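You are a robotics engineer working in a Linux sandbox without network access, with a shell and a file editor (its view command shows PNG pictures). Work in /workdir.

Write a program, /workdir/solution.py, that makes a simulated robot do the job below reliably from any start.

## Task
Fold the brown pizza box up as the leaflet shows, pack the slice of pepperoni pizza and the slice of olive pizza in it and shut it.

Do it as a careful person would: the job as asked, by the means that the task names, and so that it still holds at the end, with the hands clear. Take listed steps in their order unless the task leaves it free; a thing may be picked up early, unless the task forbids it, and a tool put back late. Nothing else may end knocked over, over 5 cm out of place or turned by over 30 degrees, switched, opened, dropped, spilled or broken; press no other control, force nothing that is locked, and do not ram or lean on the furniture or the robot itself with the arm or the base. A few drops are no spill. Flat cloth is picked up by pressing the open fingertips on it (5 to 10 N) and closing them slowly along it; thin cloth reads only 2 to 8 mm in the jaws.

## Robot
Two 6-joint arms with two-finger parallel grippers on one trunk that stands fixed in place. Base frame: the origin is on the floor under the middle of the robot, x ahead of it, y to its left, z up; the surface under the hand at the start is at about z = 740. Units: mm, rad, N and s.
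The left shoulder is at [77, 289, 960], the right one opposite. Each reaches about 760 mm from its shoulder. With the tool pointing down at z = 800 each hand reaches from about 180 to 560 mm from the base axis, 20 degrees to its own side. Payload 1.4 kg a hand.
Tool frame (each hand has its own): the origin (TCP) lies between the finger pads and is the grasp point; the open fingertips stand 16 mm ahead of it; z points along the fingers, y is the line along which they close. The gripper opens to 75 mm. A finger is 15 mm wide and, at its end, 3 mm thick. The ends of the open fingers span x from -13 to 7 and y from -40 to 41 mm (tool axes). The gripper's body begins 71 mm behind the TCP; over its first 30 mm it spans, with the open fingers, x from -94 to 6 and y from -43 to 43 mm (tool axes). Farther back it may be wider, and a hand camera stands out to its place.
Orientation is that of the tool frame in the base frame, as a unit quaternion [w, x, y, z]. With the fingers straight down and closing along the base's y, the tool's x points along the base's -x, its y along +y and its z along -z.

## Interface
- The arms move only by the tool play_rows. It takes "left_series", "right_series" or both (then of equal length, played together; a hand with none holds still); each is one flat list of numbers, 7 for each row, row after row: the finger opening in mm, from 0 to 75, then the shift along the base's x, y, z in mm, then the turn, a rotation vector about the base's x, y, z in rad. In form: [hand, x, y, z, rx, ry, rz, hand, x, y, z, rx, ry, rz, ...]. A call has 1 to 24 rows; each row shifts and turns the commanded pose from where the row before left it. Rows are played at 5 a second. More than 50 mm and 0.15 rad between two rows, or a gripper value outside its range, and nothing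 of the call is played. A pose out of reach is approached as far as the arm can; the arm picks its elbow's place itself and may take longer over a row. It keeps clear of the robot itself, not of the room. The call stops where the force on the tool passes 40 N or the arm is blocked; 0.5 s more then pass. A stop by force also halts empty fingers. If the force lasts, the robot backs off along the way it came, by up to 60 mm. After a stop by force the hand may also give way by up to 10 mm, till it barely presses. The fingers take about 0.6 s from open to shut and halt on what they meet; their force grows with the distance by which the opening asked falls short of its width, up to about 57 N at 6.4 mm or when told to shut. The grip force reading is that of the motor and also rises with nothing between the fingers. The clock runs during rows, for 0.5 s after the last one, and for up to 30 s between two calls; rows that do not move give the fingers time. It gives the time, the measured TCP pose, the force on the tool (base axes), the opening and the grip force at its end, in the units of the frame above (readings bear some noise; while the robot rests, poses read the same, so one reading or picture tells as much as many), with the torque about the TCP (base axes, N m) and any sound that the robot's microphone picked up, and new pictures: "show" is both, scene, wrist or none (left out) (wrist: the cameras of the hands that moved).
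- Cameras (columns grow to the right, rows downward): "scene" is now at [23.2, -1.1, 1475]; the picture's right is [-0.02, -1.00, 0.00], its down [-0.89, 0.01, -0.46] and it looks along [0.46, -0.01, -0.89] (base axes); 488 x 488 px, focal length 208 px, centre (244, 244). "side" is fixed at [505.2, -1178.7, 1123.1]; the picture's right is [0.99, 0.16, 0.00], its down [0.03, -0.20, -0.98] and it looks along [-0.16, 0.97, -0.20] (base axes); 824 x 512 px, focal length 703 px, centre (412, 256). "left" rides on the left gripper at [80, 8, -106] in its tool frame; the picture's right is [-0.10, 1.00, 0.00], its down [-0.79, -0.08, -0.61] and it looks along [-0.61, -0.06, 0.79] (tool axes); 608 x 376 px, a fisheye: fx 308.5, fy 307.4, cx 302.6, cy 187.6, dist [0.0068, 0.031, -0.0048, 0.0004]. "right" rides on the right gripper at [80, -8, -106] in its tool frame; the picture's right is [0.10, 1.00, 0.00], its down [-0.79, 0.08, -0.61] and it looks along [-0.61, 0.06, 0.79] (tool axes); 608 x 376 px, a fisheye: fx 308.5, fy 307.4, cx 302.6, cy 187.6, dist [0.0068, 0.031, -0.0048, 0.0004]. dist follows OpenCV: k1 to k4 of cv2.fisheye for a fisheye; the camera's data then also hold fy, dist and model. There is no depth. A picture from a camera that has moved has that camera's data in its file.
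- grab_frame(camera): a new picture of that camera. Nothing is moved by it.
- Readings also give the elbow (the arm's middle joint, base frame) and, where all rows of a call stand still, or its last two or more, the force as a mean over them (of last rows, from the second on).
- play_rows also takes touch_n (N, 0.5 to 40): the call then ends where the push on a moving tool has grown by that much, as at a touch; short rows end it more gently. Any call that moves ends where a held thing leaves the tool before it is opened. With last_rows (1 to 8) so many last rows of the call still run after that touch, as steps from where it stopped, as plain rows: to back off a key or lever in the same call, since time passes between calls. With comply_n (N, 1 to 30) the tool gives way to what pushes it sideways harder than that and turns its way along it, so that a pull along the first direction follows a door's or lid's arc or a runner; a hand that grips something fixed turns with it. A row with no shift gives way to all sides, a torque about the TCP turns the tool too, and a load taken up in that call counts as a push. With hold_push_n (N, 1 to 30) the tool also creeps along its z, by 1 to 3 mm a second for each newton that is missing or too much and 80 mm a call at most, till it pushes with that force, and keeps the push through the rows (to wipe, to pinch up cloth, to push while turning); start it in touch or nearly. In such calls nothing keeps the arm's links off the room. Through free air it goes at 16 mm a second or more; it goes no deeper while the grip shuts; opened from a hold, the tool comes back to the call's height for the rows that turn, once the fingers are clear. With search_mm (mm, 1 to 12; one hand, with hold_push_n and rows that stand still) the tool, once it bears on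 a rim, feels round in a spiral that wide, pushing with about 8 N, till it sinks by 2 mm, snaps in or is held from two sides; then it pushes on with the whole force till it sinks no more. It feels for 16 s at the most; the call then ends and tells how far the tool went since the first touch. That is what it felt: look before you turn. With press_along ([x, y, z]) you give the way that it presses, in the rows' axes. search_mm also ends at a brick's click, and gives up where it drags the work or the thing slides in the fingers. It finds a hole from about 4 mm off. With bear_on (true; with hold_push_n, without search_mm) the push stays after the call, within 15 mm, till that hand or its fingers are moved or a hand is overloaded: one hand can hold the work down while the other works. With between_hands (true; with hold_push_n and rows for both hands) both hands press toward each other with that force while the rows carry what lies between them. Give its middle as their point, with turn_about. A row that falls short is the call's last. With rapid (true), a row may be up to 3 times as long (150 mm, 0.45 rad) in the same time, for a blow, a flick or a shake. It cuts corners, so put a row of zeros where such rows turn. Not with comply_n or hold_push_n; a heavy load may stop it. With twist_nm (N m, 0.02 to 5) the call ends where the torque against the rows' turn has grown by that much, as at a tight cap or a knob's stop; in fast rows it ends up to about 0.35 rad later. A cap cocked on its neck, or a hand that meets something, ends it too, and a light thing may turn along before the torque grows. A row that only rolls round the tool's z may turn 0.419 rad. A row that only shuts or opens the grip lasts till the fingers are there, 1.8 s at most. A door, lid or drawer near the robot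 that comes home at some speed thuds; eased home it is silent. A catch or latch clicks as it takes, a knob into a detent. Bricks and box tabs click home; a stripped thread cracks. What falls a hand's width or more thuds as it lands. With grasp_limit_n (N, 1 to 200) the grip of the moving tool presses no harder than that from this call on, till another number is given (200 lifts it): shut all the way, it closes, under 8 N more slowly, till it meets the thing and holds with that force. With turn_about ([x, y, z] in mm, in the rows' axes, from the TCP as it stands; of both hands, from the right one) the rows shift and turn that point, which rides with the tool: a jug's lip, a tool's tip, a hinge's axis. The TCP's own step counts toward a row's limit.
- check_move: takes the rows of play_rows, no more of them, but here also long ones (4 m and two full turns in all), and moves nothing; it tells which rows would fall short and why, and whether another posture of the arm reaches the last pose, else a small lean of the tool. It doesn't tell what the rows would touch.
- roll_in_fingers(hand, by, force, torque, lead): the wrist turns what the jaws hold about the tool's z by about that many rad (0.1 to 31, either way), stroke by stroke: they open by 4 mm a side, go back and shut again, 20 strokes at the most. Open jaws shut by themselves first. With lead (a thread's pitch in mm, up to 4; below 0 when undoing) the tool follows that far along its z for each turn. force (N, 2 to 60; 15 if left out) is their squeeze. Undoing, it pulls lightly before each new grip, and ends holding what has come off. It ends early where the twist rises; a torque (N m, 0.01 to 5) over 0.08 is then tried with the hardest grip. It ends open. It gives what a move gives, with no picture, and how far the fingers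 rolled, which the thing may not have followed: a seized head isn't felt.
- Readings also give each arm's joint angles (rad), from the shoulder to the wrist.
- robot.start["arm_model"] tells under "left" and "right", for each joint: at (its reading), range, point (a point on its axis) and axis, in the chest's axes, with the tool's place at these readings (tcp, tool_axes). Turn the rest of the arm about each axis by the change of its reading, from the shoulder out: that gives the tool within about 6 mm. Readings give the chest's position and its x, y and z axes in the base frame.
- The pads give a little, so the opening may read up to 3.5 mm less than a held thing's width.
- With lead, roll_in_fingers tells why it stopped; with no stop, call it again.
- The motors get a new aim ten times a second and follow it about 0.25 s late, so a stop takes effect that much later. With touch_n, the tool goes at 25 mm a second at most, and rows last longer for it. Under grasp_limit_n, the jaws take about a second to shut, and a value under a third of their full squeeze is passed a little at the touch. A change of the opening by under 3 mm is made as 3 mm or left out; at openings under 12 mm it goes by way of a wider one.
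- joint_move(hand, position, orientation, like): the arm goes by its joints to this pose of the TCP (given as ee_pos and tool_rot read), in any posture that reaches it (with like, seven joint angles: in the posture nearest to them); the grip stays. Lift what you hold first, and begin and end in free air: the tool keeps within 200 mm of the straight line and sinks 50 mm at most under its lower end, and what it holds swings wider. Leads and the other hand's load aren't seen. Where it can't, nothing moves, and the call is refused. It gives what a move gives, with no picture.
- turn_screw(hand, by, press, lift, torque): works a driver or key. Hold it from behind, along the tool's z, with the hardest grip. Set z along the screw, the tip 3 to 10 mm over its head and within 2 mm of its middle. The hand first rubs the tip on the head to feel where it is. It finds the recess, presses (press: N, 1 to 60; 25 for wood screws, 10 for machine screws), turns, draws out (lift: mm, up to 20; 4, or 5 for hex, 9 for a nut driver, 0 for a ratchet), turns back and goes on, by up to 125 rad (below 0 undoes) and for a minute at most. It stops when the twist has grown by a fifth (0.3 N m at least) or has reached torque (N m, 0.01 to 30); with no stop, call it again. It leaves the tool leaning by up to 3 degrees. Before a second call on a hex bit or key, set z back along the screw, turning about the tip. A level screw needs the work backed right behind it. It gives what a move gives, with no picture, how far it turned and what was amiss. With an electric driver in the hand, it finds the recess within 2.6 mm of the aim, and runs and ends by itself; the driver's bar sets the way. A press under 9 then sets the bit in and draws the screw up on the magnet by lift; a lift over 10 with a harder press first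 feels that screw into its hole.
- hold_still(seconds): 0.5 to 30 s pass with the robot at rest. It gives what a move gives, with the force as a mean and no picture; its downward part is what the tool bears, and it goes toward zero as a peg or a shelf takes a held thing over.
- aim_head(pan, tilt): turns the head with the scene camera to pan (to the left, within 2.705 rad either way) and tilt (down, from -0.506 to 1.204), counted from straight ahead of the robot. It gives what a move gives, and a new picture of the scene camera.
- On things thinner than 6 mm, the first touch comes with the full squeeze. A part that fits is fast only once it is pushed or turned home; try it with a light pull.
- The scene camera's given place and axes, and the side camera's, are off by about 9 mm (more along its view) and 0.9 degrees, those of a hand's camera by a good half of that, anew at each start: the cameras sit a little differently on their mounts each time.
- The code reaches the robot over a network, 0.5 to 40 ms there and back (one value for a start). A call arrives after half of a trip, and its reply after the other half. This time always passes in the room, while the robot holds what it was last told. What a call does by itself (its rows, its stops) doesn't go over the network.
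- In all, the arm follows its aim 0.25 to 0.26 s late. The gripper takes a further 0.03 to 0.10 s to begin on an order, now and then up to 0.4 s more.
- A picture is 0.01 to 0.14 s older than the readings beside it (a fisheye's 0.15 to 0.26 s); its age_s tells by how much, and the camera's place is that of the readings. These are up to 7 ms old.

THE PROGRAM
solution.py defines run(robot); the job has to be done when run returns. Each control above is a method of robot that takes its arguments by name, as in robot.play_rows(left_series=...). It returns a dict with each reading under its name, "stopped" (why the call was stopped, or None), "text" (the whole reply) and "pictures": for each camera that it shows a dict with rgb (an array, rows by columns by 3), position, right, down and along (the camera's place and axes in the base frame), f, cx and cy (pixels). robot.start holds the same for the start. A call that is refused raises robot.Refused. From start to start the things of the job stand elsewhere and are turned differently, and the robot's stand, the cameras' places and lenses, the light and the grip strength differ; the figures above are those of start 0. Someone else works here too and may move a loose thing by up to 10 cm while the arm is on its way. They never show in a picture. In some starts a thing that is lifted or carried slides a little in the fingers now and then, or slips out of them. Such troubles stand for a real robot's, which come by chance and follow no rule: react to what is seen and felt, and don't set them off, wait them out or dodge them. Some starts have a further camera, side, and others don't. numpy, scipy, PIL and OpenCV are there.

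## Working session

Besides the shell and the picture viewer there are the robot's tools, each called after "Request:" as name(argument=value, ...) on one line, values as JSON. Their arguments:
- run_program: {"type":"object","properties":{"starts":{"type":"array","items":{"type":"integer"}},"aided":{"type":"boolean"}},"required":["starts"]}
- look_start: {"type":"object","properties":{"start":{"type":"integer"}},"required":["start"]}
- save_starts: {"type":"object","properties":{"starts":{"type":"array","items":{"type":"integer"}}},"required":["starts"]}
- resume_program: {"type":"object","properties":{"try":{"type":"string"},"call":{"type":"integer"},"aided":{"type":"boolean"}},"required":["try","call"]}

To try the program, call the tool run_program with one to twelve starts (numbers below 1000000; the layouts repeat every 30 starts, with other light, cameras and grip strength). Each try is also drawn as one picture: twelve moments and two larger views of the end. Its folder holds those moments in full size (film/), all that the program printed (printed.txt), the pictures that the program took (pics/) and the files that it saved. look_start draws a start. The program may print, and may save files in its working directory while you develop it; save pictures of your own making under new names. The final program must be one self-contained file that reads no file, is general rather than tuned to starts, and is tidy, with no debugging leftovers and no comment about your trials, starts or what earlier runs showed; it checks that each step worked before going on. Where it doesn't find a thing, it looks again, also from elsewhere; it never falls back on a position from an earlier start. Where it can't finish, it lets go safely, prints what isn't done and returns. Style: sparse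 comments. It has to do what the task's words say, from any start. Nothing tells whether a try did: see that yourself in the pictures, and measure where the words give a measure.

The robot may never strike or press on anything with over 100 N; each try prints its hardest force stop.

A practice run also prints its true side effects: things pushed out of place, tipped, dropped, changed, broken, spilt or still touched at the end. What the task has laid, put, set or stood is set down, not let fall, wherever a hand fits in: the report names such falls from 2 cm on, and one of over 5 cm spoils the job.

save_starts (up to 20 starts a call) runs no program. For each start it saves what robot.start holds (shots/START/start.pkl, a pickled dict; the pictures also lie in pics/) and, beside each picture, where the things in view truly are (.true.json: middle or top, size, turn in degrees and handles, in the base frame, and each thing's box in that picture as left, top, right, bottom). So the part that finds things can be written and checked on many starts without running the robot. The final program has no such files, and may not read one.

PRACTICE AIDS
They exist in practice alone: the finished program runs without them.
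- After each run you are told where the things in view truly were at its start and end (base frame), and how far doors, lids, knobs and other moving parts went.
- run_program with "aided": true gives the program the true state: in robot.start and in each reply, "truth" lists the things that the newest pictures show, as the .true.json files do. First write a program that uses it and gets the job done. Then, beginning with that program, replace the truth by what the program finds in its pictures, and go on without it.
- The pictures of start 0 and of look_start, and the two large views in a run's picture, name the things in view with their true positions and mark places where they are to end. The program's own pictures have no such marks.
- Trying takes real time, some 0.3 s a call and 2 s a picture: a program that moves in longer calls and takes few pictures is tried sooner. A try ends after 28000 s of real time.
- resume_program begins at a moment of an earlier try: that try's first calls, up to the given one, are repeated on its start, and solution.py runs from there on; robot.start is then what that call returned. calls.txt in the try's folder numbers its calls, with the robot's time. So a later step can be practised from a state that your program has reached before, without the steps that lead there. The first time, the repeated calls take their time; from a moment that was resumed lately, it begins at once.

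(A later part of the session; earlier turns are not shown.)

```bash
cd /workdir && sed -n 470,930p src/g_job.py; cat src/z_run.py
```

```text
                arm.wait(2)
            self.play(grasp_limit_n=40)
            if arm.width < enough and self.rock_tabs(arm, way):
                break
        arm.withdraw(62, 35)
        self.play(grasp_limit_n=20)

    def rock_tabs(self, arm, way):
        """Rock the tabs into their slots; tells whether the wall stays doubled."""
        for lean, limit, force in ((5, 40, 14), (-3, 20, 1), (6, 20, 16), (-3, 12, 1),
                                   (6, 12, 13), (5, 7, 8)):
            self.move(arm, way.squeezing(lean, 0, force), rows=4)
            arm.wait(3)
            self.play(grasp_limit_n=limit)
            if self.clicks > 1:
                return True
        arm.line(push=np.zeros(3), rows=2)
        arm.grip(24, 18)
        self.play()
        self.clench(arm, 8)
        return arm.width < 13

    def latch(self):
        arm, way = self.prepare(Latcher.ways())
        self.visit(arm, way.ridge(35).off(0, 75))
        self.look(arm)
        self.clench(arm)
        self.move(arm, way.ridge(15))
        self.settle(arm, 1)
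        self.move(arm, way.ridge(1), step=5)
        self.move(arm, way.ridge(0, 22), rows=12)
        arm.wait(2)
        self.play()
        arm.withdraw(40)
        self.play()
        self.box.loosen(2)
        return self.clicks > 1

    def raise_back(self):
        holds = [way for way in Presser.ways(grid((-40, 0, 40), (-20, 15)), 15 * Y)
                 if way.clears_walls()]
        arm, holder, way, hold = self.prepare(Hoister.ways(WINGS), holds, enough=-10, moving="back")
        self.inspect(holder, 20 * Z, *{"back"} - self.box.fixed)
        self.hold_down(holder, hold)
        wing, start = self.pinch(arm, way, way.wall, 14), self.box.angle("back")
        self.box.expect("back", start + 8, 8)
        for angle in np.linspace(start, way.top, 16):
            self.move(arm, way.raised(angle, 3.5))
        arm.wait(3)
        self.play()
        for angle in np.linspace(way.top, 20, 10):
            self.move(arm, way.raised(angle))
        arm.withdraw(50, 30)
        self.play()
        holder.withdraw(0)
        holder.shift(72 * Z, step=20)
        self.box.expect(way.wall, wing, 3)
        self.box.expect("back", 20, 8)
        self.box.loosen(3)
        self.park(arm)
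        self.inspect(holder, vec(0, 60, 40), "back")
        if self.box.angle("back") > 11:
            return True
        self.check_ears()
        return False

    def lies(self, place):
        """How a slice at about that place may lie: flat, or tipped over the board's edge."""
        if (np.abs(within(self.box.place, place)[:2]) < 88).all():
            return [Lie(place, CARD)]
        on_board = within(self.board, place)
        weight = placed(on_board, SLICE_WEIGHT[None])[0, :2]
        axis = (np.abs(weight) - BOARD[:2]).argmax()
        outward = np.sign(weight[axis]) * turn(Z, on_board[2])[axis]
        beyond = abs(weight[axis]) - BOARD[axis]
        rim = beyond + (SLICE_RIM - SLICE_WEIGHT) @ outward
        lies = [Lie(place, BOARD[2])] * int(beyond < 12) + [Lie(place, 0)] * int(rim.min() > -12)
        for edge in (-8, 0, 8):
            if beyond > edge - 4 and rim.min() < edge + 4:
                fall = BOARD[2] / (rim.max() - edge)
                floor = fall * (SLICE_RIM @ outward).max()
                lies.append(Lie(place, floor, rot_exp(fall * cross(Z, outward))))
        return lies

    def slice_picture(self, arm):
        """A hand's picture, without the red of the box's shaded walls and of upright slices."""
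        view = self.still_picture(arm)
        for name, (p, r) in list(self.box.frames().items())[1:]:
            view.paint(view.redness, p + PANELS[name][3] @ r.T, 0)
        for place, floor, _ in (self.slices[kind] for kind in KINDS if kind in self.slices):
            view.paint(view.redness, placed(place, 1.1 * SLICE_RIM + (floor + SLICE_TOP) * Z), 0)
        return view

    def spot_slices(self, arm, kinds, near, span):
        view, found = self.slice_picture(arm), {}
        for kind in kinds:
            place, _ = find_slice(view, kind, self.lies(near)[0].floor, near, span)
            known = [self.slices[kind]] if kind in self.slices else []
            lie, mark = gauge_slice(view, kind, self.lies(place) + known)
            rivals = [slice_score(view, other, *lie[1:])(lie.place)
                      for other in KINDS if other != kind]
            if mark > max(0.64, *rivals):
                found[kind] = lie
        return found

    def find_slices(self):
        """Look for the slices on the board, in the box, and on the table round them."""
        ends = [self.board + turn(Z, self.board[2]) @ (far * Y) for far in (70, -70)]
        between = [self.board + (self.box.place - self.board) * share for share in (0.35, 0.65)]
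        likely = [self.board, self.box.place][::-1 if self.laid else 1]
        self.slices, tried = {}, []
        for again, spot in enumerate([*likely, *ends, *between] * 2):
            arm = self.hand_for(spot)
            self.park(self.other(arm))
            with suppress(OutOfReach):
                self.viewpoint(arm, 20 * Z, spot, tried * (again > 5), (140, 190))
                kinds = [*KINDS, UPTURNED] if again > 5 or UPTURNED in self.laid else KINDS
                missing = [kind for kind in kinds if kind not in self.slices]
                found = self.spot_slices(arm, missing, spot, 140)
                if any(lie.floor == CARD for lie in found.values()):
                    self.glance(arm)
                self.slices.update(found)
                tried.append(arm.q)
            if len(self.slices) >= len(KINDS):
                break
        return dict(list(self.slices.items())[:len(KINDS)])

    def pack(self):
        lies = self.find_slices()
        inside = {kind: within(self.box.place, lie.place) for kind, lie in lies.items()}
        packed = [kind for kind in lies if room_in_box(inside[kind]) > -1
                  and (kind in self.laid or not fingers_fit(inside[kind]))]
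        self.planner.kept_free = [finger_block(place) for place, floor, _ in lies.values()
                                  if floor != CARD]
        if len(packed) == len(KINDS):
            return True
        kinds = [kind for kind in lies if kind not in packed]
        if not kinds:
            self.give_way()
            raise Failed("a slice isn't in sight")
        kinds = [kind for kind in kinds if lies[kind].floor == CARD] or kinds
        berths = free_berths(inside[packed[0]] if packed else None)
        if not berths:
            berths, kinds = free_berths(None), packed
        grips = {kind: Server.ways(lies[kind]) for kind in kinds}
        marks = {(arm, kind): self.planner.rate(arm, grips[kind], lies[kind].place)[0]
                 for arm in self.arms.values() for kind in kinds}
        arm, kind = max(marks, key=lambda key: marks[key].max() + 2 * self.random.random()
                        - norm(inside[key[1]][:2]) / 30)
        best = marks[arm, kind].max()
        if best < -11 and any(self.rake(far, lies[far])
                              for far in sorted(kinds, key=lambda k: lies[k].place[0])):
            return False
        ways = [Server(*grip.grip, berth=berth, cost=-mark - room / 2) for berth, room in berths
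                for grip, mark in zip(grips[kind], marks[arm, kind]) if mark > best - 7]
        if not ways:
            raise Failed("a slice is out of reach")
        self.serve(*self.prepare(ways, enough=-8, teams=[(arm,)]), kind, lies[kind])
        return False

    def give_way(self):
        """Slide the box away from the board, in case a slice leans on its wall."""
        toward = unit((self.board - self.box.place) * vec(1, 1, 0))
        if self.planner.caution < 12:
            self.planner.kept_free = [finger_block(self.box.place + 95 * toward)]
            with suppress(OutOfReach):
                self.prepare(Pincher.ways(self.walls))

    def sight(self, arm, kind, lies):
        """How a slice lies that is so near to the fingers that they may hide its crust."""
        view = self.still_picture(arm) if arm.load else self.slice_picture(arm)
        found, mark = gauge_slice(view, kind, lies, 76)
        if mark < 0.69 - self.planner.caution / 100 or norm((found.place - lies[0].place)[:2]) > 18:
            raise Failed("the slice has moved")
        return found

    def held(self, arm, way):
        """Where the slice in a hand ought to be."""
        p, r = arm.pose()
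        spin = r @ way.r.T
        (x, y, z), angle = p - spin @ way.p, np.arctan2(spin[1, 0], spin[0, 0])
        return Lie(vec(x, y, angle), z - TABLE, turn(Z, -angle) @ spin)

    def check_hold(self, arm, way, kind, allowed=20):
        """Note how far the slice has slid in the fingers, unless the camera sees it edge on."""
        self.play()
        if way.grip[1] < 20:
            place, floor, tilt = self.held(arm, way)
            squashed = [Lie(place, floor, tilt * vec(width, 1, 1)) for width in (0.9, 0.83)]
            slid = within(place, self.sight(arm, kind, squashed).place)
            way.slip(slid)
            if abs(slid[1]) > allowed:
                raise Failed("the slice hangs loose")

    def serve(self, arm, way, kind, seen):
        self.visit(arm, way.hover(seen), seen.place)
        lie = self.spot_slices(arm, [kind], seen.place, 100).get(kind)
        if lie is None or apart(seen.place, lie.place) > 35:
            return
        self.take(arm, way, kind, lie)
        box = self.box
        if lie.floor != CARD and not self.planner.caution:
            place = slide_to_fit(self.picture("scene"), box.place, box.folds, (), 126)
            if apart(place, box.place) > 22:
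                raise Failed("the box has moved")
        self.ferry(arm, way, box.place + turn(Z, box.place[2]) @ way.entry())
        self.look(arm)
        with suppress(Failed):
            self.check_hold(arm, way, kind)
        if arm.width < 15:
            raise Failed("the slice has slipped out")
        self.move(arm, way.pose(37, 0, way.berth), step=5)
        self.settle(arm, 3.5)
        self.lay(arm, way, Lie(box.place + turn(Z, box.place[2]) @ way.berth, CARD))
        self.laid.add(kind)
        box.loosen(3)
        self.glance(arm)

    def take(self, arm, way, kind, lie):
        gape = 57 if lie.floor == CARD and not way.grip[0] else 65
        for height in (32, 18):
            self.move(arm, way.over(lie, height, gape), lie.place, step=10)
            self.settle(arm, 2)
            lie = self.sight(arm, kind, self.lies(lie.place))
        self.move(arm, way.over(lie, 15, gape), lie.place)
        self.move(arm, way.over(lie, 0, gape), lie.place, step=4)
        self.settle(arm, 2.5)
        if arm.lag()[2] < 0:
            arm.shift((arm.lag()[2] - 1) * Z, rows=3)
        self.laid.discard(kind)
        self.nip(arm)
        # Fingertips that drag on the board stop short of the slice.
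        self.move(arm, way.over(lie, 4, 0), lie.place, rows=3)
        self.nip(arm)
        if arm.width < 20:
            raise Failed("the fingers missed the slice")
        arm.load = way, lie
        self.move(arm, way.over(lie, 20, 0), lie.place, step=4)
        self.check_hold(arm, way, kind, 5.5 + self.planner.caution / 2)

    def ferry(self, arm, way, end):
        """Carry a slice level and no higher than the walls ask for, so that it can't fall far."""
        start, high = self.held(arm, way).place, way.pose(way.OVER_WALLS, 0)
        for place in (start, *self.planner.passage(arm, high, start, end)):
            self.move(arm, high, place, step=14 if place is start else 40)
        self.play()
        self.move(arm, high, end, step=40)
        self.move(arm, way.pose(way.OVER_SLICES, 0), end, step=9)

    def lay(self, arm, way, lie):
        arm.load = way, lie
        self.move(arm, way.over(lie, 16, 0), lie.place, step=8)
        self.settle(arm, 3)
        self.move(arm, way.over(lie, 1, 0), lie.place, step=3)
        self.play()
        arm.load = None
        arm.grip(arm.width + 12)
        self.play()
        self.move(arm, way.over(lie, 20, arm.opening), lie.place, step=7)
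        self.move(arm, way.pose(80, arm.opening), lie.place, step=15)

    def rake(self, kind, lie):
        """Draw a slice over the board toward the arm; tells whether there was room for that."""
        place, arm = lie.place, self.hand_for(lie.place)
        middle = placed(place, vec(0, 12, 0)[None])[0]
        nearest = np.clip(within(self.board, arm.chain.foot), 42 - BOARD, BOARD - 42) * vec(1, 1, 0)
        away = middle - placed(self.board, nearest[None])[0]
        frame = vec(*middle[:2], np.arctan2(away[1], away[0]))
        rim = (placed(place, SLICE_RIM) - middle) @ turn(Z, frame[2])
        edge = rim[np.abs(rim[:, 1]) < 16, 0].max() - 2
        ways = Raker.ways(edge, min(norm(away), 110))
        marks = self.planner.rate(arm, ways, frame)[0]
        gain = away @ unit(middle - arm.chain.foot)
        if gain < 15 or marks.max() < -60 or lie.floor != BOARD[2]:
            return False
        way = ways[marks.argmax()]
        self.park(self.other(arm))
        self.visit(arm, way.pose(way.start, 52), frame)
        for height in (52, 18):
            self.move(arm, way.pose(way.start, height), frame, step=8)
            if apart(self.spot_slices(arm, [kind], place, 100).get(kind, lie).place, place) > 30:
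                break
        else:
            self.move(arm, way.pose(way.start), frame, step=4)
            self.settle(arm)
            self.move(arm, way.pose(way.end), frame, step=6)
            self.move(arm, way.pose(way.end + 8, 8), frame)
        arm.shift(50 * Z)
        self.play()
        return True

    def shut(self):
        arm, tucker, way, tuck = self.prepare(Lowerer.ways(), Tucker.ways(),
                                              enough=-10, moving="back")
        ajar = self.box.angle("lid") > 70
        self.inspect(tucker, vec(0, 0, 40), *["back"] * (not ajar))
        pressed = False
        with self.trying():
            if ajar:
                self.visit(tucker, tuck.pressing(70))
                pressed = self.press_lid(tucker, tuck)
            else:
                self.lower_lid(arm, tucker, way, tuck)
                self.tuck_flap(arm, tucker, way, tuck)
                pressed = self.press_lid(tucker, tuck)
                self.move(arm, way.backing().off(20 * Y))
                arm.shift(50 * Z)
            self.play()
        self.park(arm)
        down = self.turned_out(tucker, SHUT, *OPEN) and self.box.angle("lid") > 85
        return pressed and down and self.covered(tucker)

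    def covered(self, arm):
        """Whether the slices are out of sight."""
        view = self.still_picture(arm)
        return all(find_slice(view, kind, CARD, self.box.place, 60)[1] < 0.64
                   for kind in self.slices)

    def lower_lid(self, arm, tucker, way, tuck):
        self.visit(tucker, tuck.holding().off(45 * upward(50, -1)))
        self.move(tucker, tuck.holding().off(10 * upward(50, -1)), step=10)
        self.settle(tucker, 1)
        self.move(tucker, tuck.holding().off(0), step=4)
        self.move(tucker, tuck.holding(), rows=4)
        self.play(grasp_limit_n=30)
        start = max(2, self.box.angle("back") - 11)
        path = way.closing_again() if self.lowered else way.closing(start)
        self.visit(arm, path[0].off(60 * upward(55)))
        for pose in path:
            self.move(arm, pose, step=18)
        self.play()
        self.lowered = True
        tucker.withdraw(0)
        self.move(tucker, tuck.holding().off(vec(0, -60, 4)), step=15)
        self.play()
        self.box.expect("back", 90.5, 0.5)
        self.box.expect("lid", 57, 4)
        self.box.loosen(3)

    def tuck_flap(self, arm, tucker, way, tuck):
        self.visit(tucker, tuck.tucking(57, 55, 0).off(vec(0, -15, 40), 75))
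        self.glance(tucker, "lid", "flap", held=True)
        lid, flap = self.box.angle("lid"), self.box.angle("flap")
        self.move(tucker, tuck.tucking(lid, flap, 0).off(25 * Z), rows=3)
        self.move(tucker, tuck.tucking(lid, flap - 14, 0), step=8)
        self.settle(tucker)
        for step in ((lid, flap + 6, 0.5), (lid + 3, flap + 16, 1.3)):
            self.move(tucker, tuck.tucking(*step), rows=3)
        self.play(grasp_limit_n=20)
        self.move(arm, way.lowering(60).off(vec(0, 25, 30)))
        self.move(arm, way.backing().off(vec(0, 15, 50)))
        self.move(arm, way.backing().off(8 * Y), step=12)
        self.settle(arm)
        self.move(arm, way.backing(), step=4)
        self.play()
        for lid, flap, force in ((64, 80, 2.5), (68, 92, 3.6), (72, 104, 4.5),
                                 (76, 104, 4.5), (79, 101, 4)):
            self.move(tucker, tuck.tucking(lid, flap, force), rows=3)
            self.move(arm, way.backing(force * np.sin(rad(lid + flap - 90))), rows=3)
            self.insist(arm, tucker)
        self.move(arm, way.backing(), rows=3)

    def press_lid(self, tucker, tuck):
        """Tells whether the finger got all the way down."""
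        self.move(tucker, tuck.pressing(14, 2.5, 46), step=8, rows=7)
        self.move(tucker, tuck.pressing(16, 2.5), rows=4)
        self.move(tucker, tuck.pressing(0, 3), rows=5)
        self.insist(tucker)
        short = -tucker.lag()[2]
        tucker.withdraw(50)
        return short < 3

    def let_go(self):
        """Put back what is held, and lift the fingers off the work."""
        for arm in self.arms.values():
            if arm.rows:
                arm.forget_plan()
        for arm in sorted(self.arms.values(), key=lambda arm: -arm.width):
            if arm.load:
                self.nip(arm)
            if arm.load and arm.width > 15:
                way, lie = arm.load
                if apart(self.held(arm, way).place, lie.place) > 30:
                    self.ferry(arm, way, lie.place)
                    self.settle(arm, 3)
                self.lay(arm, way, lie)
            arm.load = None
            if self.room(arm, arm.q_plan) < -5:
                arm.retreat()
            self.play(grasp_limit_n=20)

    def achieve(self, tries, step, *details):
        self.planner.caution, lost = 0, False
        for _ in range(tries):
            try:
                if lost:
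                    self.let_go()
                    if step != self.survey:
                        self.find_again()
                lost = False
                if step(*details):
                    return True
            except TROUBLES as trouble:
                self.report(trouble)
                lost = True
        return False

    @contextmanager
    def trying(self):
        """After a move that fails, go on with the fingers clear of the work."""
        try:
            yield
        except TROUBLES as trouble:
            self.report(trouble)
            self.let_go()

    def report(self, trouble):
        print("Trouble:", trouble)
        cramped = isinstance(trouble, OutOfReach)
        self.planner.caution = 0 if cramped else min(self.planner.caution + 5, 12)

    def finish(self):
        for _ in range(3):
            with suppress(*TROUBLES):
                self.let_go()
                for arm in self.arms.values():
                    self.park(arm)
                return

    def make_room(self):
        self.prepare(Roller.ways(), SideHolder.ways(), enough=-11)
        return True

    def raise_side(self):
        sides = [hinge for hinge in SIDES if hinge not in self.walls]
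        hinge = max(sides, key=lambda side: self.planner.choose([Creaser.ways(side)])[0])
        if self.crease(hinge, 48.2, 142, 72):
            self.walls.append(hinge)
        return len(self.walls) == 2

    def check_ears(self):
        arm = self.hand_for(placed(self.box.place, 80 * Y[None])[0])
        self.park(self.other(arm))
        self.inspect(arm, vec(0, 80, 25), *BACK_EARS)
        return all(self.box.angle(ear) > 80 or self.fold_ear(ear, 80) for ear in BACK_EARS)

    def steps(self):
        yield "find the things", 4, self.survey
        yield "raise the side walls", 14, self.raise_side
        yield "make room for the front wall", 4, self.make_room
        for ear in FRONT_EARS + BACK_EARS:
            yield f"fold the {ear[0]}s in", 6, self.fold_ear, ear, 76
        yield "roll the front wall over", 5, self.fold_front
        yield "press its tabs home", 4, self.latch
        yield "keep the back ears in", 5, self.check_ears
        for wing in WINGS:
            yield "raise the lid's wings", 6, self.crease, wing, 38, 180, 84
        yield "raise the lid's flap", 5, self.crease, "flap", 39, 115, 48
        yield "raise the back wall", 5, self.raise_back
        yield "pack the slices", 14, self.pack
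        yield "shut the lid", 6, self.shut
def run(robot):
    job = Job(robot)
    steps = list(job.steps())
    while steps and job.achieve(*steps[0][1:]):
        del steps[0]
    job.finish()
    if steps:
        print("Not done:", "; ".join(dict.fromkeys(step[0] for step in steps)))
    else:
        print("The box is folded, packed and shut.")
```

```bash
cd /workdir && cat src/a_geo.py | sed -n 1,287p | grep -n "class View" -A 75; cat dev/sv.py; cat /tmp/t.py; cat dev/harness.py
```

```text
153:class View:
154-    """One picture with its lens and its camera's pose."""
155-
156-    def __init__(self, picture, name):
157-        self.name, self.rgb = name, np.asarray(picture["rgb"])
158-        self.p = vec(*picture["position"])
159-        axes = np.array([picture["right"], picture["down"], picture["along"]], float)
160-        self.r = Rotation.from_matrix(axes.T).as_matrix()
161-        self.given = self.p, self.r
162-        self.focal = vec(picture["f"], picture.get("fy", picture["f"]))
163-        self.centre = vec(picture["cx"], picture["cy"]) - 0.5
164-        self.fisheye = picture.get("model") == "fisheye"
165-        self.dist = np.r_[np.ravel(picture.get("dist", [])), np.zeros(5)]
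166-        self.smooth = cv2.GaussianBlur(self.rgb.astype("f4"), (0, 0), 0.7)
167-        self.warmth, self.light = self.smooth[..., 0] - self.smooth[..., 2], self.smooth.mean(2)
168-        self.free = np.ones(self.rgb.shape[:2], "u1")
169-
170-    @cached_property
171-    def tint(self):
172-        """Above 0 for card and wood, below 0 for other things, 0 where it is too dark to tell."""
173-        red, blue = self.smooth[..., 0], self.smooth[..., 2]
174-        warm = self.warmth / (red + blue + 10)
175-        plain = min(np.percentile(warm[red >= min(60, red.max())], 12), 0.12)
176-        tint = (warm - plain - np.interp(red, [235, 255], [0.15, 0.08])) / 0.06
177-        return np.where((red > 60) | (tint > 0.9), tint, 0) * self.free
178-
179-    @cached_property
180-    def green(self):
181-        return np.log(self.smooth[..., 1] + 10)
182-
183-    @cached_property
184-    def redness(self):
185-        """About 1 for baked dough, 0 for card and paler things."""
186-        red = np.log(self.smooth[..., 0] + 10) - self.green
187-        return np.clip(5 * (red - np.percentile(red[self.brown == self.brown.max()], 30)), 0, 1)
188-
189-    @cached_property
190-    def brown(self):
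191-        return np.clip(self.tint, -1, 1)
192-
193-    @cached_property
194-    def solid(self):
195-        """Like brown, but 0 along the borders of the card."""
196-        return np.minimum(self.brown, np.maximum(cv2.erode(self.brown, np.ones((7, 7), "u1")), 0))
197-
198-    def bend(self, angle):
199-        return angle * np.polyval([*self.dist[3::-1], 1], angle * angle)
200-
201-    def pixel(self, points):
202-        c = (points - self.p) @ self.r
203-        if self.fisheye:
204-            radius = np.hypot(c[..., 0], c[..., 1]) + 1e-9
205-            flat = c[..., :2] * (self.bend(np.arctan2(radius, c[..., 2])) / radius)[..., None]
206-        else:
207-            flat = c[..., :2] / np.maximum(c[..., 2:], 1e-3)
208-        return flat * self.focal + self.centre
209-
210-    def ray(self, pixels):
211-        flat = (np.asarray(pixels, float) - self.centre) / self.focal
212-        radius = norm(flat, axis=-1, keepdims=True) + 1e-9
213-        angles = np.linspace(0, 1.6, 400)
214-        angle = np.interp(radius, self.bend(angles), angles) if self.fisheye else np.arctan(radius)
215-        return np.concatenate([flat / radius * np.sin(angle), np.cos(angle)], -1) @ self.r.T
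216-
217-    def ground(self, pixels, height):
218-        ray = self.ray(pixels)
219-        return self.p + ray * (height - self.p[2]) / np.minimum(ray[..., 2:], -1e-3)
220-
221-    def inside(self, pixels, border=3):
222-        rows, cols = self.rgb.shape[:2]
223-        return ((pixels >= border) & (pixels <= vec(cols, rows) - 1 - border)).all(-1)
224-
225-    def pick(self, image, points, outside=0.0):
226-        pixels = self.pixel(points)
227-        inside = self.inside(pixels, 0)
228-        index = np.round(pixels * inside[..., None]).astype(int)
"""Replay a survey offline: sv.py RUN:START"""
import sys;exec(open('/workdir/dev/ev.py').read())
def replay(run,show=None,quiet=False):
    P=sorted(glob.glob(f'/workdir/runs/{run}/v/*.pkl'));ims=[];out=[]
    n0=int(re.search(r'STEP 1 call (\d+)',open(f'/workdir/runs/{run}/log.txt').read())[1])
    for p in P:
        if int(p[-8:-4])>n0: break
        job,v,rec=load(p)
        if rec['cam']=='scene': continue
        x0,c0=job.box.x.copy(),job.box.cov.copy()
        tips=job.box.see_fingertips(v);im=draw(job.box.aim(v),job.box.frames(),(0,128,255))
        first=not any(o[0]==rec['cam'] for o in out)
        x1,c1=job.box.x.copy(),job.box.cov.copy()
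        _,good=job.box.update(v,slide_to_fit(job.box.aim(v),job.box.place,job.box.folds,(),98 if first else 48))
        d=job.box.x-x1;chi=d@np.linalg.solve(c1+1e-14*np.eye(77),d)
        out.append((rec['cam'],p[-8:-4],tips,len(good),round(good.sum()/(len(good)+5),2),round(misfit(v,job.box.frames()),2),round(chi,1)))
        if not quiet: print(*out[-1])
        if rec['cam']==show: ims.append(label(draw(v,job.box.frames(),im=im),p[-8:-4]))
    if ims: cv2.imwrite('/tmp/m.png',np.vstack([np.hstack((ims+[0*ims[0]]*3)[i:i+3]) for i in (0,3)])[...,::-1])
    return out
if __name__=='__main__': replay(sys.argv[1],*sys.argv[2:])
__name__='x'
exec(open('/workdir/dev/sv.py').read())
for r in sorted(sum([glob.glob(f'/workdir/runs/{p}*') for p in sys.argv[1:]],[])):
    try: o=replay(r.split('/')[-1],quiet=True)
    except Exception as e: print(r,repr(e)[:60]);continue
    print(r[-12:],' | '.join(' '.join(f'{q[4]-2*q[5]:.2f}'[1:]+('' if q[2] else '*') for q in o if q[0]==s) for s in('left','right')),flush=True)
import pickle,time,os,builtins,traceback
from scipy.optimize import least_squares
np.set_printoptions(precision=1,suppress=True,linewidth=200)
def print(*a,**k):
    with open('log.txt','a') as f: builtins.print(*a,file=f)
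TN={'front':'front wall','top':'wall top','inner':'inner wall','back':'back wall','lid':'lid','flap':'lid flap'}
for _s,_n in((1,'right'),(-1,'left')):
    TN.update({('side',_s):_n+' side',('front ear',_s):_n+' front ear',('back ear',_s):_n+' back ear',('wing',_s):_n+' lid wing'})
def short(n): return n if isinstance(n,str) else ''.join(w[0] for w in n[0].split())+('+' if n[1]>0 else '-')
class Abort(Exception): pass
class Spy:
    KNOWN=('stopped','text','clock','truth','pictures','taken','chest','head pan','left_','right_','left joints allow','right joints allow','stops so far')
    def __init__(s,robot,n=0):
        s.r=robot;s.start=robot.start;s.Refused=robot.Refused;s.n=n;s.A={};s.job=None;s.played=None,n;s.note(robot.start)
    def note(s,r):
        s.clock=r.get('clock',0);s.last=r;s.T={t['name']:t for t in r.get('truth',[])}
        s.live={h:s.T['brown pizza box '+TN[h]]['now'] for h in HINGES if 'brown pizza box '+TN[h] in s.T}
        ch={h:v for h,v in s.live.items() if abs(v-s.A.get(h,0))>1.5};s.A.update(ch);return ch
    def place(s):
        b=s.T.get('brown pizza box')
        if not b: return None
        a=[(np.array(s.T['brown pizza box '+TN[h]]['pivot'][:2]),PANELS[h][1][:2]) for h in('front','back',('side',1),('side',-1)) if h in s.live]+[(np.array(b['centre'][:2]),np.zeros(2))]
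        return least_squares(lambda x:np.r_[np.concatenate([x[:2]+turn(Z,x[2])[:2,:2]@q-p for p,q in a]),deg(x[2])-b['yaw']],[*b['centre'][:2],rad(b['yaw'])]).x
    def __getattr__(s,name):
        f=getattr(s.r,name)
        def g(**kw):
            try: r=f(**kw)
            except s.Refused as e:
                print('! refused',name,e);raise
            s.n+=1;ch=s.note(r)
            if name=='play_rows': s.played=r,s.n
            if r.get('stopped'): print(f'! {s.n}',r['stopped'][:110])
            for k in r:
                if not k.startswith(s.KNOWN): print(f'! {s.n}',k,str(r[k])[:120])
            if name=='play_rows' and s.job:
                st=[x for x in traceback.extract_stack()[:-1] if x.name not in('play','slice_picture','settle','visit','look','glance','viewpoint','insist','still_picture','box_picture')][-1];b=s.T.get('brown pizza box',{});B=turn(Z,s.job.box.x[2]);o=''
                for a in s.job.arms.values():
                    a.read(r)
                    if a.side+'_series' in kw: o+=f" {a.side[0]}{np.round((a.pose()[0]-vec(*s.job.box.x[:2],741.4))@B)} lag{a.lag()@B} w{a.width} g{r.get(a.side+'_grip_force')} F{np.round(vec(*r.get(a.side+'_mean force',r[a.side+'_force']))@B)}"
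                print(f'    {s.n} {st.name}:{st.lineno}{re.sub(r"  +"," ",o)} |',' '.join(f'{short(h)}={v:.0f}' for h,v in ch.items()) if st.name not in('seat_tabs',) else ' '.join(f'{s.live.get(h,-1):.1f}' for h in(*FRONT,*SIDES,*FRONT_EARS))+' tab%.2f/%.2f'%tuple(sum(l*upward(a,-1) for l,a in zip((48.2,6.8,49.2),np.cumsum([s.live.get(h,0) for h in FRONT])))[1:]),*map(int,b.get('centre',[])),b.get('yaw'),b.get('tilt'),*[f"H{t['centre'][2]-749:.0f}/{t['tilt']}" for k,t in s.T.items() if 'slice' in k and t['centre'][2]>770])
            if STRICT and ('held thing' not in (r.get('stopped') or 'held thing') or any('out of reach' in k for k in r)): raise Abort('stop')
            return r
        return g
class Dev(Job):
    offset=None
    def play(s,**k):
        while FINE and traceback.extract_stack()[-2].name==FINE and any(len(a.rows)>2 for a in s.arms.values()):
            rest={a:a.rows[2:] for a in s.arms.values()}
            for a in rest: del a.rows[2:]
            super().play(**k)
            for a in rest: a.rows=rest[a]
        super().play(**k)
        if FAILAT and s.robot.n>=FAILAT[0]:
            del FAILAT[0]
            for a in s.arms.values(): s.take_up(a);a.forget_plan()
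            raise Failed('injected')
    def picture(s,camera):
        v=super().picture(camera);r=s.robot;os.makedirs('v',exist_ok=True);pic=dict(r.last['pictures'][camera]);cv2.imwrite(f'v/{r.n:04d}_{camera}.jpg',pic.pop('rgb')[...,::-1],[1,97,cv2.IMWRITE_JPEG_SAMPLING_FACTOR,0x111111])
        v.rec=dict(n=r.n,cam=camera,pic=pic,x=s.box.x.copy(),cov=s.box.cov.astype('f8'),arms={k:(a.q,a.drift,a.width) for k,a in s.arms.items()},live=r.live,A=dict(r.A),place=r.place(),offset=s.offset,board=s.board,T={k:t for k,t in r.T.items() if 'pizza box ' not in k or 'leaflet' in k},by=[x.name for x in traceback.extract_stack()[-7:-1] if x.name not in('glance','still_picture')],hinges=None)
        pickle.dump(v.rec,open(f'v/{r.n:04d}.pkl','wb'));return v
    def track(s,view,hinges=(),held=False):
        view.rec.update(hinges=hinges,held=held,fixed=set(s.box.fixed));pickle.dump(view.rec,open(f'v/{view.rec["n"]:04d}.pkl','wb'))
        w=s.box.locate(view,hinges,held);ok=w>0.3;r=s.robot;o=f'  L{r.n} {view.name[0]} {"ok" if ok else "NO"}{w:.2f}';t=r.place();bad=False
        if t is not None and s.offset is not None:
            e=(s.box.place-t-s.offset)*vec(1,1,57.3);o+=f' e{e}'
            if np.abs(e*vec(1,1,2)).max()>7:
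                bad=True
                if RESCUE: s.box.adopt(np.r_[t+s.offset,s.box.folds,view.rec['x'][17:]],s.box.cov)
        for h,v in r.live.items():
            d=s.box.angle(h)-v
            if h in hinges or abs(d)>4: o+=f' {short(h)}={v:.0f}{d:+.0f}'
            if abs(d)>4:
                bad|=abs(d)>9
                if RESCUE: s.box.expect(h,v,1.5)
        print(o,'BAD' if bad else '');return ok or RESCUE
    def turned_out(s,arm,hoped,*feared):
        real=s.box.recognise;r=s.robot
        def spied(view,states,h):
            view.rec.update(states=states,fixed=set(s.box.fixed));pickle.dump(view.rec,open(f'v/{view.rec["n"]:04d}.pkl','wb'))
            st=real(view,states,h);t=r.place()
            print(f'  L{r.n} recognise',None if st is None else states.index(st),'' if t is None or s.offset is None else (s.box.place-t-s.offset)*vec(1,1,57.3),*[f'{short(h)}={s.box.angle(h):.0f}/{r.A.get(h,0):.0f}' for h in hoped]);return st
        s.box.recognise=spied
        try: return super().turned_out(arm,hoped,*feared)
        finally: del s.box.recognise
    def seat_tabs(s,arm,way):
        s.extra=(arm.side,vars(way));save(s,7.5);super().seat_tabs(arm,way)
    def ferry(s,arm,way,end):
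        super().ferry(arm,way,end)
        if DROP:
            d=DROP.pop(0)
            if d is not None:
                P=[]
                for q,_ in arm.rows:
                    p,r=arm.pose(q);P.append(p-r@way.r.T@(way.p-SLICE_WEIGHT))
                P=np.array(P)*vec(1,1,0)
                far=(np.abs((P-s.board)@turn(Z,s.board[2]))-BOARD)[:,:2].max(1) if d[0]=='b' else 88-np.abs((P-s.box.place)@turn(Z,s.box.place[2]))[:,:2].max(1)
                k=int(np.argmax(far>d[1]));t=np.clip((d[1]-far[k-1])/(far[k]-far[k-1]),0,1) if k else 1
                q=arm.rows[k-1][0]*(1-t)+arm.rows[k][0]*t;arm.rows=arm.rows[:k]+[(q,0)];s.play();load=arm.load;arm.load=None;arm.forget_plan();arm.grip(arm.width+9);s.play();arm.load=load;arm.grip(0,15);s.play()
                print('  DROPPED',d,[(k,t['centre'],t['yaw'],t['tilt']) for k,t in s.robot.T.items() if 'slice' in k]);raise Failed('test drop')
        if FINE=='cross':
            while arm.rows:
                rest=arm.rows[2:];del arm.rows[2:];Job.play(s);arm.rows=rest
                print('  X',[(t['centre'][2]-749,t['tilt']) for k,t in s.robot.T.items() if 'slice' in k and t['centre'][2]>775])
    def true_slice(s,kind):
        t=s.robot.T.get(f'slice of {kind} pizza')
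        if kind==UPTURNED: t=next((dict(t,yaw=t['yaw']+180) for k,t in s.robot.T.items() if 'slice' in k and t['tilt']>150),None)
        if t is None or s.offset is None: return None
        p=vec(*t['centre'][:2],0)-vec(*s.origin[:2],0);return vec(*(turn(Z,s.offset[2])@p)[:2]+s.origin[:2]+s.offset[:2],rad(t['yaw'])+s.offset[2])
    def survey(s):
        ok=super().survey();print('  survey',ok);r=s.robot;t=r.place()
        if t is not None: s.origin=t;s.offset=s.box.place-t;print('  offset',s.offset*vec(1,1,57.3))
        print('  box',s.box.place*vec(1,1,57.3),'board',s.board*vec(1,1,57.3),'leaflet',s.things[0][0],'edge',s.edge[0][0].round(),s.edge[1]);return ok
    def prepare(s,*a,**k):
        t=time.process_time();o=super().prepare(*a,**k);n=len(o)//2
        print('  plan',s.box.place*vec(1,1,57.3),*[f'{x.side[0]}:{type(w).__name__}'+','.join(f'{k[:3]}{np.round(v)}' for k,v in vars(w).items() if k in('offset','flip','pitch','along','lean','heading','twist','grip','berth','cost')) for x,w in zip(o[:n],o[n:])],f'{time.process_time()-t:.0f}s');return o
    def carry(s,arm,way,path):
        print('  carry',arm.side[0],getattr(way,'wall','drag'),path[0]*vec(1,1,57.3),path[-1]*vec(1,1,57.3));super().carry(arm,way,path)
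    def report(s,e):
        s.planner.caution=0 if isinstance(e,OutOfReach) else min(s.planner.caution+5,12)
        print('!',s.robot.n,'FAILED',str(e)[:50],*[f'{x.name}:{x.lineno}' for x in traceback.extract_tb(e.__traceback__)][1:])
        if STRICT: raise Abort('failed')
    def check_surroundings(s,views):
        old=s.board,s.leaflet;super().check_surroundings(views)
        for n,a,b in zip(('board','leaflet'),old,(s.board,s.leaflet)):
            if a is not None and a is not b: print('!',s.robot.n,'MOVED',n,a,b)
def flat(o): return {k:({a:tuple(b) for a,b in v.items()} if k=='slices' else v) for k,v in vars(o).items() if k not in('robot','arms','left','right','box','chain','planner')}
uid=time.time()
def save(job,i):
    spy=job.robot;r,n=spy.played;name=f'ck{i}' if i%1==0 else f'ck{i}_{spy.n}'
    pickle.dump((tuple(r['left_joint angles'])+tuple(r['right_joint angles'])+(r['clock'],),uid,name),open(name+'.key','wb'))
    pickle.dump((n,i,dict(spy.start,pictures={k:dict(p,rgb=p['rgb'][:2,:2]) for k,p in spy.start['pictures'].items()}),spy.A,[flat(o) for o in(job,job.left,job.right,job.box)]),open(name+'.pkl','wb'))
def run(robot):
    spy=Spy(robot);first=0;key=tuple(robot.start['left_joint angles'])+tuple(robot.start['right_joint angles'])+(robot.start['clock'],)
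    if robot.start['clock']>1:
        import glob
        C=[pickle.load(open(f,'rb')) for f in glob.glob('/workdir/runs/*/ck*.key')];_,run_,k=min((np.abs(np.array(c[0])-key).sum(),c[1],c[2]) for c in C)
        f=[f for f in glob.glob('/workdir/runs/*/ck*.key') if pickle.load(open(f,'rb'))[1:]==(run_,k)][0]
        if 'FROM' in globals(): f='/workdir/runs/%s.key'%FROM[2]
        spy.n,first,spy.start,spy.A,D=pickle.load(open(f[:-3]+'pkl','rb'));job=Dev(spy);print('RESUMED',f)
        for o,d in zip((job,job.left,job.right,job.box),D): vars(o).update(d)
        job.things=[leaflet_block(job.leaflet),*board_blocks(job.board)]
        if 'FROM' in globals():
            rec=pickle.load(open('/workdir/runs/%s/v/%04d.pkl'%FROM[:2],'rb'));job.box.adopt(rec['x'],rec['cov']);spy.n=FROM[1];spy.A=rec['A'];vars(job).update(FROM[3])
            for a in job.arms.values(): a.read(robot.start);a.opening=a.width;job.take_up(a);a.forget_plan()
    else: job=Dev(spy)
    real2=gauge_slice
    def spied2(view,kind,lies,extent=96):
        l,m=real2(view,kind,lies,extent);t=job.true_slice(kind);T=spy.T.get(f'slice of {kind} pizza',{});p=l.place
        view.rec.update(gauge=(kind,[tuple(v) for v in lies]));pickle.dump(view.rec,open(f'v/{view.rec["n"]:04d}.pkl','wb'))
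        print(f'  {"SG"[extent<90]}{spy.n}',kind,f'{m:.2f} of{len(lies)} floor {l.floor:.0f} tilt {deg(np.arccos(min(1,l.shape[2,2]))):.0f}',*(('moved',within(lies[0].place,p)*vec(1,1,57.3)) if extent<90 else (p*vec(1,1,57.3),)),'err',None if t is None else vec(*(p-t)[:2],deg(wrap(p[2]-t[2]))),T.get('centre',[0,0,749])[2]-749,T.get('tilt'));return l,m
    globals()['gauge_slice']=spied2
    spy.job=job
    try:
        if 'exp' in globals(): return exp(job)
        for i,step in enumerate(job.steps()):
            if i<first: continue
            if i>=LAST: break
            if i>first:
                save(job,i)
            print(f'STEP {i} call {spy.played[1]} {spy.clock:.0f}s cpu{time.process_time():.0f}',step[0])
            if not job.achieve(*step[1:]): raise Failed(step[0])
        job.finish()
        print('END done',spy.n,spy.clock)
    except Exception as e:
        print('END',spy.n,repr(e),[f'{x.name}:{x.lineno}' for x in traceback.extract_tb(e.__traceback__)][1:])
        if not STRICT: job.finish()
    spy.grab_frame(camera='scene');print('FINAL',' '.join(f'{short(h)}={v:.0f}' for h,v in {**spy.A,**spy.live}.items()))
```

```bash
cd /workdir && grep -n "^!" runs/119_start248/log.txt | cut -c1-260 | head -20
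```

```text
389:! 386 stopped in row 24 (right hand): the held thing left the tool; the commanded pose is now the measured one
391:! 389 stopped in row 16 (right hand): the held thing left the tool; the commanded pose is now the measured one
393:! 392 stopped in row 16 (right hand): the held thing left the tool; the commanded pose is now the measured one
401:! 401 heard click, click
554:! 546 right hand out of reach, approached as far as the arm can row 8 (row 8: the arm would meet the robot's body; short by 8.0 mm and 0.017 rad)
556:! refused joint_move it found no way there; nothing moved
627:! 614 FAILED the slice hangs loose pack:2531 serve:2573 take:2612 check_hold:2566
676:! 661 FAILED the box has moved pack:2531 serve:2580 look:1981
750:! 732 FAILED the box can't be made out pack:2531 serve:2580 look:1979 inspect:2010
838:! 817 FAILED the box can't be made out pack:2531 serve:2580 look:1979 inspect:2010
917:! 893 FAILED the slice has moved pack:2531 serve:2573 take:2612 check_hold:2563 sight:2547
951:! 925 FAILED the slice has moved pack:2531 serve:2573 take:2597 sight:2547
987:! 960 stopped in row 4 (right hand): the held thing left the tool; the commanded pose is now the measured one
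989:! 962 FAILED stopped in row 4 (right hand): the held thing left pack:2531 serve:2579 ferry:2924 ferry:2619 play:2888 play:1172
```

```bash
cd /workdir && grep -h "^! refused" runs/*/log.txt | cut -c1-200 | sort | uniq -c | sort -rn | head; sed -n 228,240p src/a_geo.py; cat src/c_find.py
```

```text
     24 ! refused aim_head no such method
      2 ! refused joint_move it found no way there; nothing moved
        index = np.round(pixels * inside[..., None]).astype(int)
        return np.where(inside, image[index[..., 1], index[..., 0]], outside)

    def paint(self, image, points, value):
        points = points[unit(points - self.p) @ self.r[:, 2] > 0.1]
        if len(points):
            cv2.fillConvexPoly(image, cv2.convexHull(np.int32(self.pixel(points) + 0.5)), value)


def mirrored(half):
    return half + [(-x, y) for x, y in half[::-1]]


BOARD = vec(70, 120, 12)
SHEET = vec(135, 210, 265)
SLICE_TOP, CRUST_TOP, SLICE_LENGTH, SLICE_TAPER = 13.8, 18.0, 99.0, rad(18.5)
TOPPINGS = np.array([[0, -9, 0], [-11.6, 17, 0], [10.7, 14.5, 0]])
UPTURNED = "upturned"
LEVEL = np.eye(3)
# How a slice lies: its place, the height of its underside there, and its tilt or squash.
Lie = namedtuple("Lie", "place floor shape", defaults=[LEVEL])
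TOPPING_RADII = {"pepperoni": (0, 9.5), "olive": (2.4, 6.3)}


def grid(*axes):
    return np.stack(np.meshgrid(*axes, indexing="ij"), -1).reshape(-1, len(axes)).astype(float)


def placed(places, points):
    """Points of a thing in the base frame, for stacked places (x, y, turn) on the table."""
    x, y, angle = (np.asarray(places)[..., i, None] for i in range(3))
    c, s, (u, v, w) = np.cos(angle), np.sin(angle), points.T
    return np.stack([x + c * u - s * v, y + s * u + c * v, TABLE + w + 0 * x], -1)


def within(frame, place):
    """A place as seen from another one."""
    return (place - frame) @ turn(Z, frame[2])


def apart(a, b):
    return np.hypot(norm((a - b)[..., :2], axis=-1), 150 * wrap((a - b)[..., 2]))


def best_place(score, seeds, spread, known=None):
    """Climb from the best seeds to the highest score; a known place stays unless clearly beaten."""
    random = np.random.default_rng(0)
    marks = np.concatenate([score(part) for part in np.array_split(seeds, len(seeds) // 1000 + 1)])
    places = seeds[np.argsort(-marks)[:16]]
    for share in 0.62 ** np.arange(8):
        strays = np.r_[np.zeros((1, 3)), random.normal(0, share, (40, 3)) * spread]
        tried = places[:, None] + strays
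        marks = score(tried)
        keep = np.argsort(-marks.max(1))[:len(places) * 2 // 3 + 1]
        places = tried[keep, marks[keep].argmax(1)]
    if known is not None and marks.max() < max(score(known) + 0.3, 0.55):
        return known, score(known)
    return places[0], marks.max()


def contrast(view, image, inner, outer):
    """A score of places: how much more the image holds at the inner points than at the outer."""
    def mean(places, points):
        return view.pick(image, placed(places, points)).mean(-1)

    return lambda places: (mean(places, inner) - mean(places, outer)) / 2


def find_box(view, folds):
    shadow = np.zeros((200, 200), "u1")
    for name, (p, r) in panel_frames(None, folds).items():
        corners = p + PANELS[name][3] @ r.T
        cv2.fillPoly(shadow, [np.int32(np.round(corners[:, :2] / 5 + 100))], 1)
    depth = cv2.blur(shadow.astype("f4"), (11, 11))
    inner, outer = (np.c_[np.argwhere(band)[::13, ::-1] * 5.0 - 500, np.zeros(-(-band.sum() // 13))]
                    for band in ((shadow > 0) & (depth < 0.99), (shadow == 0) & (depth > 0.01)))
    seeds = grid(np.arange(175, 700, 30), np.arange(-500, 550, 30), rad(np.arange(-180, 180, 10)))
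    return best_place(contrast(view, view.brown, inner, outer), seeds, vec(12, 12, 0.07))


def find_board(view, frames, known=None):
    brown = view.brown.copy()
    for name, (p, r) in frames.items():
        view.paint(brown, p + PANELS[name][3] @ r.T, 0)
    spots = grid(np.arange(-77, 78, 14), np.arange(-127.5, 128, 15), BOARD[2:])
    depth = (BOARD - np.abs(spots))[:, :2].min(1)
    score = contrast(view, brown, spots[(depth > 0) & (depth < 25)], spots[depth < 0])
    seeds = grid(np.arange(175, 800, 25), np.arange(-550, 550, 25), rad(np.arange(0, 180, 18)))
    return best_place(score, seeds, vec(10, 10, 0.12), known)


def find_leaflet(views, known=None):
    """The middle of the foot of the white sheet that leans beyond the work."""
    rim = np.array([[t, side, 0, side] for t in np.linspace(0.05, 0.9, 7) for side in (-1, 1)]
                   + [[0, t, -1, 0] for t in np.linspace(-0.95, 0.95, 16)]
                   + [[1, t, 1, 0] for t in np.linspace(-0.9, 0.9, 6)])
    plane = np.array([SHEET * vec(1, 0, 1), SHEET * Y])
    spots, out = rim[:, :2] @ plane, rim[:, 2:] @ unit(plane)
    whites = [np.where(view.free & (view.brown < 0), np.log(view.smooth.min(2) + 10), np.nan)
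              for view in views]

    def score(places):
        total = 0
        for view, white in zip(views, whites):
            for width in (5, 14):
                inner, outer = (view.pick(white, placed(places, spots + side * width * out), np.nan)
                                for side in (-1, 1))
                total += np.nan_to_num(np.clip((inner - outer) / 0.2, -0.3, 1)).mean(-1) / 2
        return total

    seeds = grid(np.arange(400, 900, 20), np.arange(-400, 600, 40), rad(np.arange(-48, 49, 6)))
    return best_place(score, seeds, vec(10, 20, 0.05), known)


def board_blocks(place):
    """The board, and the food that lies within its rim."""
    return [block(vec(*place[:2], TABLE), turn(Z, place[2]), -size, size)
            for size in (BOARD, BOARD + vec(-14, -22, CRUST_TOP))]


def finger_block(place):
    """The room that the fingers need round a slice."""
    return block(vec(*place[:2], TABLE), turn(Z, place[2]), (-54, -52, -150), (54, 56, 150))


def leaflet_block(place):
    r = turn(Z, place[2]) @ turn(Y, np.arctan2(SHEET[0], SHEET[2]))
    return block(vec(*place[:2], TABLE), r, (-6, -SHEET[1] - 15, 0), (150, SHEET[1] + 15, 305))


def find_table_edge(view, place):
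    """A point on the table's near edge, or where the trunk hides the table, and its normal."""
    light, middle = np.log(view.smooth[..., 2] + 20), vec(*place[:2], TABLE)
    plain = cv2.erode(view.free * (view.brown < 0.9), np.ones((5, 5), "u1"))
    reach, found = np.arange(50, max(place[0] - 170, 60), 1.5), []
    for angle in rad(np.arange(-4, 4.1, 0.25)):
        normal = turn(Z, angle) @ -X
        lines = (middle + reach[:, None, None] * normal
                 + np.linspace(place[1] - 500, place[1] + 330, 150)[:, None] * cross(Z, normal))
        pixels, seen = view.pixel(lines), view.pick(plain, lines) > 0
        across = 1.5 * unit(view.pixel(lines + normal) - pixels)
        before, step, after = np.abs(np.diff(
            [cv2.blur(sample(light, pixels + by * across), (5, 1)) for by in (-3, -1, 1, 3)],
            axis=0))
        share = (seen & (step > before + after / 2 + 0.03)).sum(1) / (seen.sum(1) + 15)
        found += [(far - 80 * mark, far, angle) for far, mark in zip(reach, share) if mark > 0.5]
        if angle == 0:
            found.append(
                (np.inf, reach[view.pick(view.free, lines).sum(1) > 15].max(initial=50), 0))
    _, far, angle = min(found)
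    normal = turn(Z, angle) @ -X
    return middle + far * normal, normal


def slice_spots(extent, margin):
    """Points on a slice's top, how far they are from its tip, and how far beyond its outline."""
    spots = grid(np.arange(-44, 45, 2.2), np.arange(-61.2, 62, 2.2), [SLICE_TOP])
    across, along = np.abs(spots[:, 0]), spots[:, 1] + SLICE_LENGTH / 2
    radius = np.hypot(across, along)
    beyond = np.maximum(across * np.cos(SLICE_TAPER) - along * np.sin(SLICE_TAPER), radius - extent)
    return (values[beyond < margin] for values in (spots, radius, beyond))


def slice_pattern(kind, extent):
    """Points on a slice, the soft shadows that may lie on them, and their own brightness."""
    spots, radius, _ = slice_spots(extent, -1)
    nearest = norm((spots[:, None] - TOPPINGS)[..., :2], axis=2).min(1)
    light = np.where(nearest == np.clip(nearest, *TOPPING_RADII[kind]), -1.3,
                     np.interp(radius, [81, 83, 86, 89], [0, -0.9, -0.8, -0.35]))
    u, v, _ = spots.T / 50
    powers = [u ** i * v ** j for i in range(4) for j in range(4 - i)]
    shades = np.linalg.qr(np.transpose(powers))[0]
    return spots, shades, unit(light - light @ shades @ shades.T)


def slice_score(view, kind, floor, shape=LEVEL, extent=96):
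    """A score of places: how well the picture matches a slice there."""
    if kind == UPTURNED:
        spots, _, beyond = slice_spots(SLICE_LENGTH, 11)
        spots = spots * vec(1, 1, 0.7) @ shape.T + floor * Z
        return contrast(view, 2.4 * view.redness, spots[beyond < 0], spots[beyond > 3])
    spots, shades, pattern = slice_pattern(kind, extent)

    def score(places):
        seen = view.pick(view.green, placed(places, spots @ shape.T + floor * Z))
        seen = seen - seen @ shades @ shades.T
        return seen @ pattern / np.sqrt(dot(seen, seen) + 0.01 * len(spots))

    return score


def find_slice(view, kind, floor, middle, span):
    """The place of a slice that lies on a floor of that height, and how well it matches."""
    score, steps = slice_score(view, kind, floor), np.arange(-span - 50, span + 50, 2.0)
    if kind == UPTURNED:
        seeds = grid(middle[0] + steps[25:-25:6], middle[1] + steps[25:-25:6],
                     rad(np.arange(-180, 180, 20)))
        red = view.pick(view.redness, placed(seeds, TOPPINGS + Z * (floor + SLICE_TOP))).sum(1)
        return best_place(score, seeds[np.argsort(-red)[:1500]], vec(5, 5, 0.12))
    ground = grid(middle[0] + steps, middle[1] + steps, [TABLE + floor + SLICE_TOP])
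    flat = view.pick(view.green, ground).reshape(len(steps), -1).astype(float)
    (spots, _, pattern), seeds = slice_pattern(kind, 96), []
    for angle in rad(np.arange(-180, 180, 9)):
        x, y, _ = turn(Z, angle) @ spots.T
        kernel, area = (np.histogram2d(x, y, np.arange(-57, 58, 2), weights=weights)[0]
                        for weights in (pattern, np.full(len(x), 1 / len(x))))
        spread = cv2.filter2D(flat ** 2, -1, area) - cv2.filter2D(flat, -1, area) ** 2
        match = cv2.filter2D(flat, -1, kernel) / np.sqrt(spread + 0.01)
        peaks = np.flatnonzero(match == cv2.dilate(match, np.ones((5, 5), "u1")))
        seeds += [[*ground[i, :2], angle] for i in peaks[np.argsort(-match.flat[peaks])[:20]]]
    return best_place(score, np.array(seeds), vec(2, 2, 0.08))


def gauge_slice(view, kind, lies, extent=96):
    """The best match near some ways in which a slice may lie, and its mark."""
    around, fits = grid(*[np.arange(-21, 22, 3)] * 2, rad([-10, 0, 10])), []
    for place, floor, shape in lies:
        score = slice_score(view, kind, floor, shape, extent)
        found, mark = best_place(score, place + around, vec(1.5, 1.5, 0.05))
        fits.append((Lie(found, floor, shape), mark))
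    return max(fits, key=lambda fit: fit[1])
```

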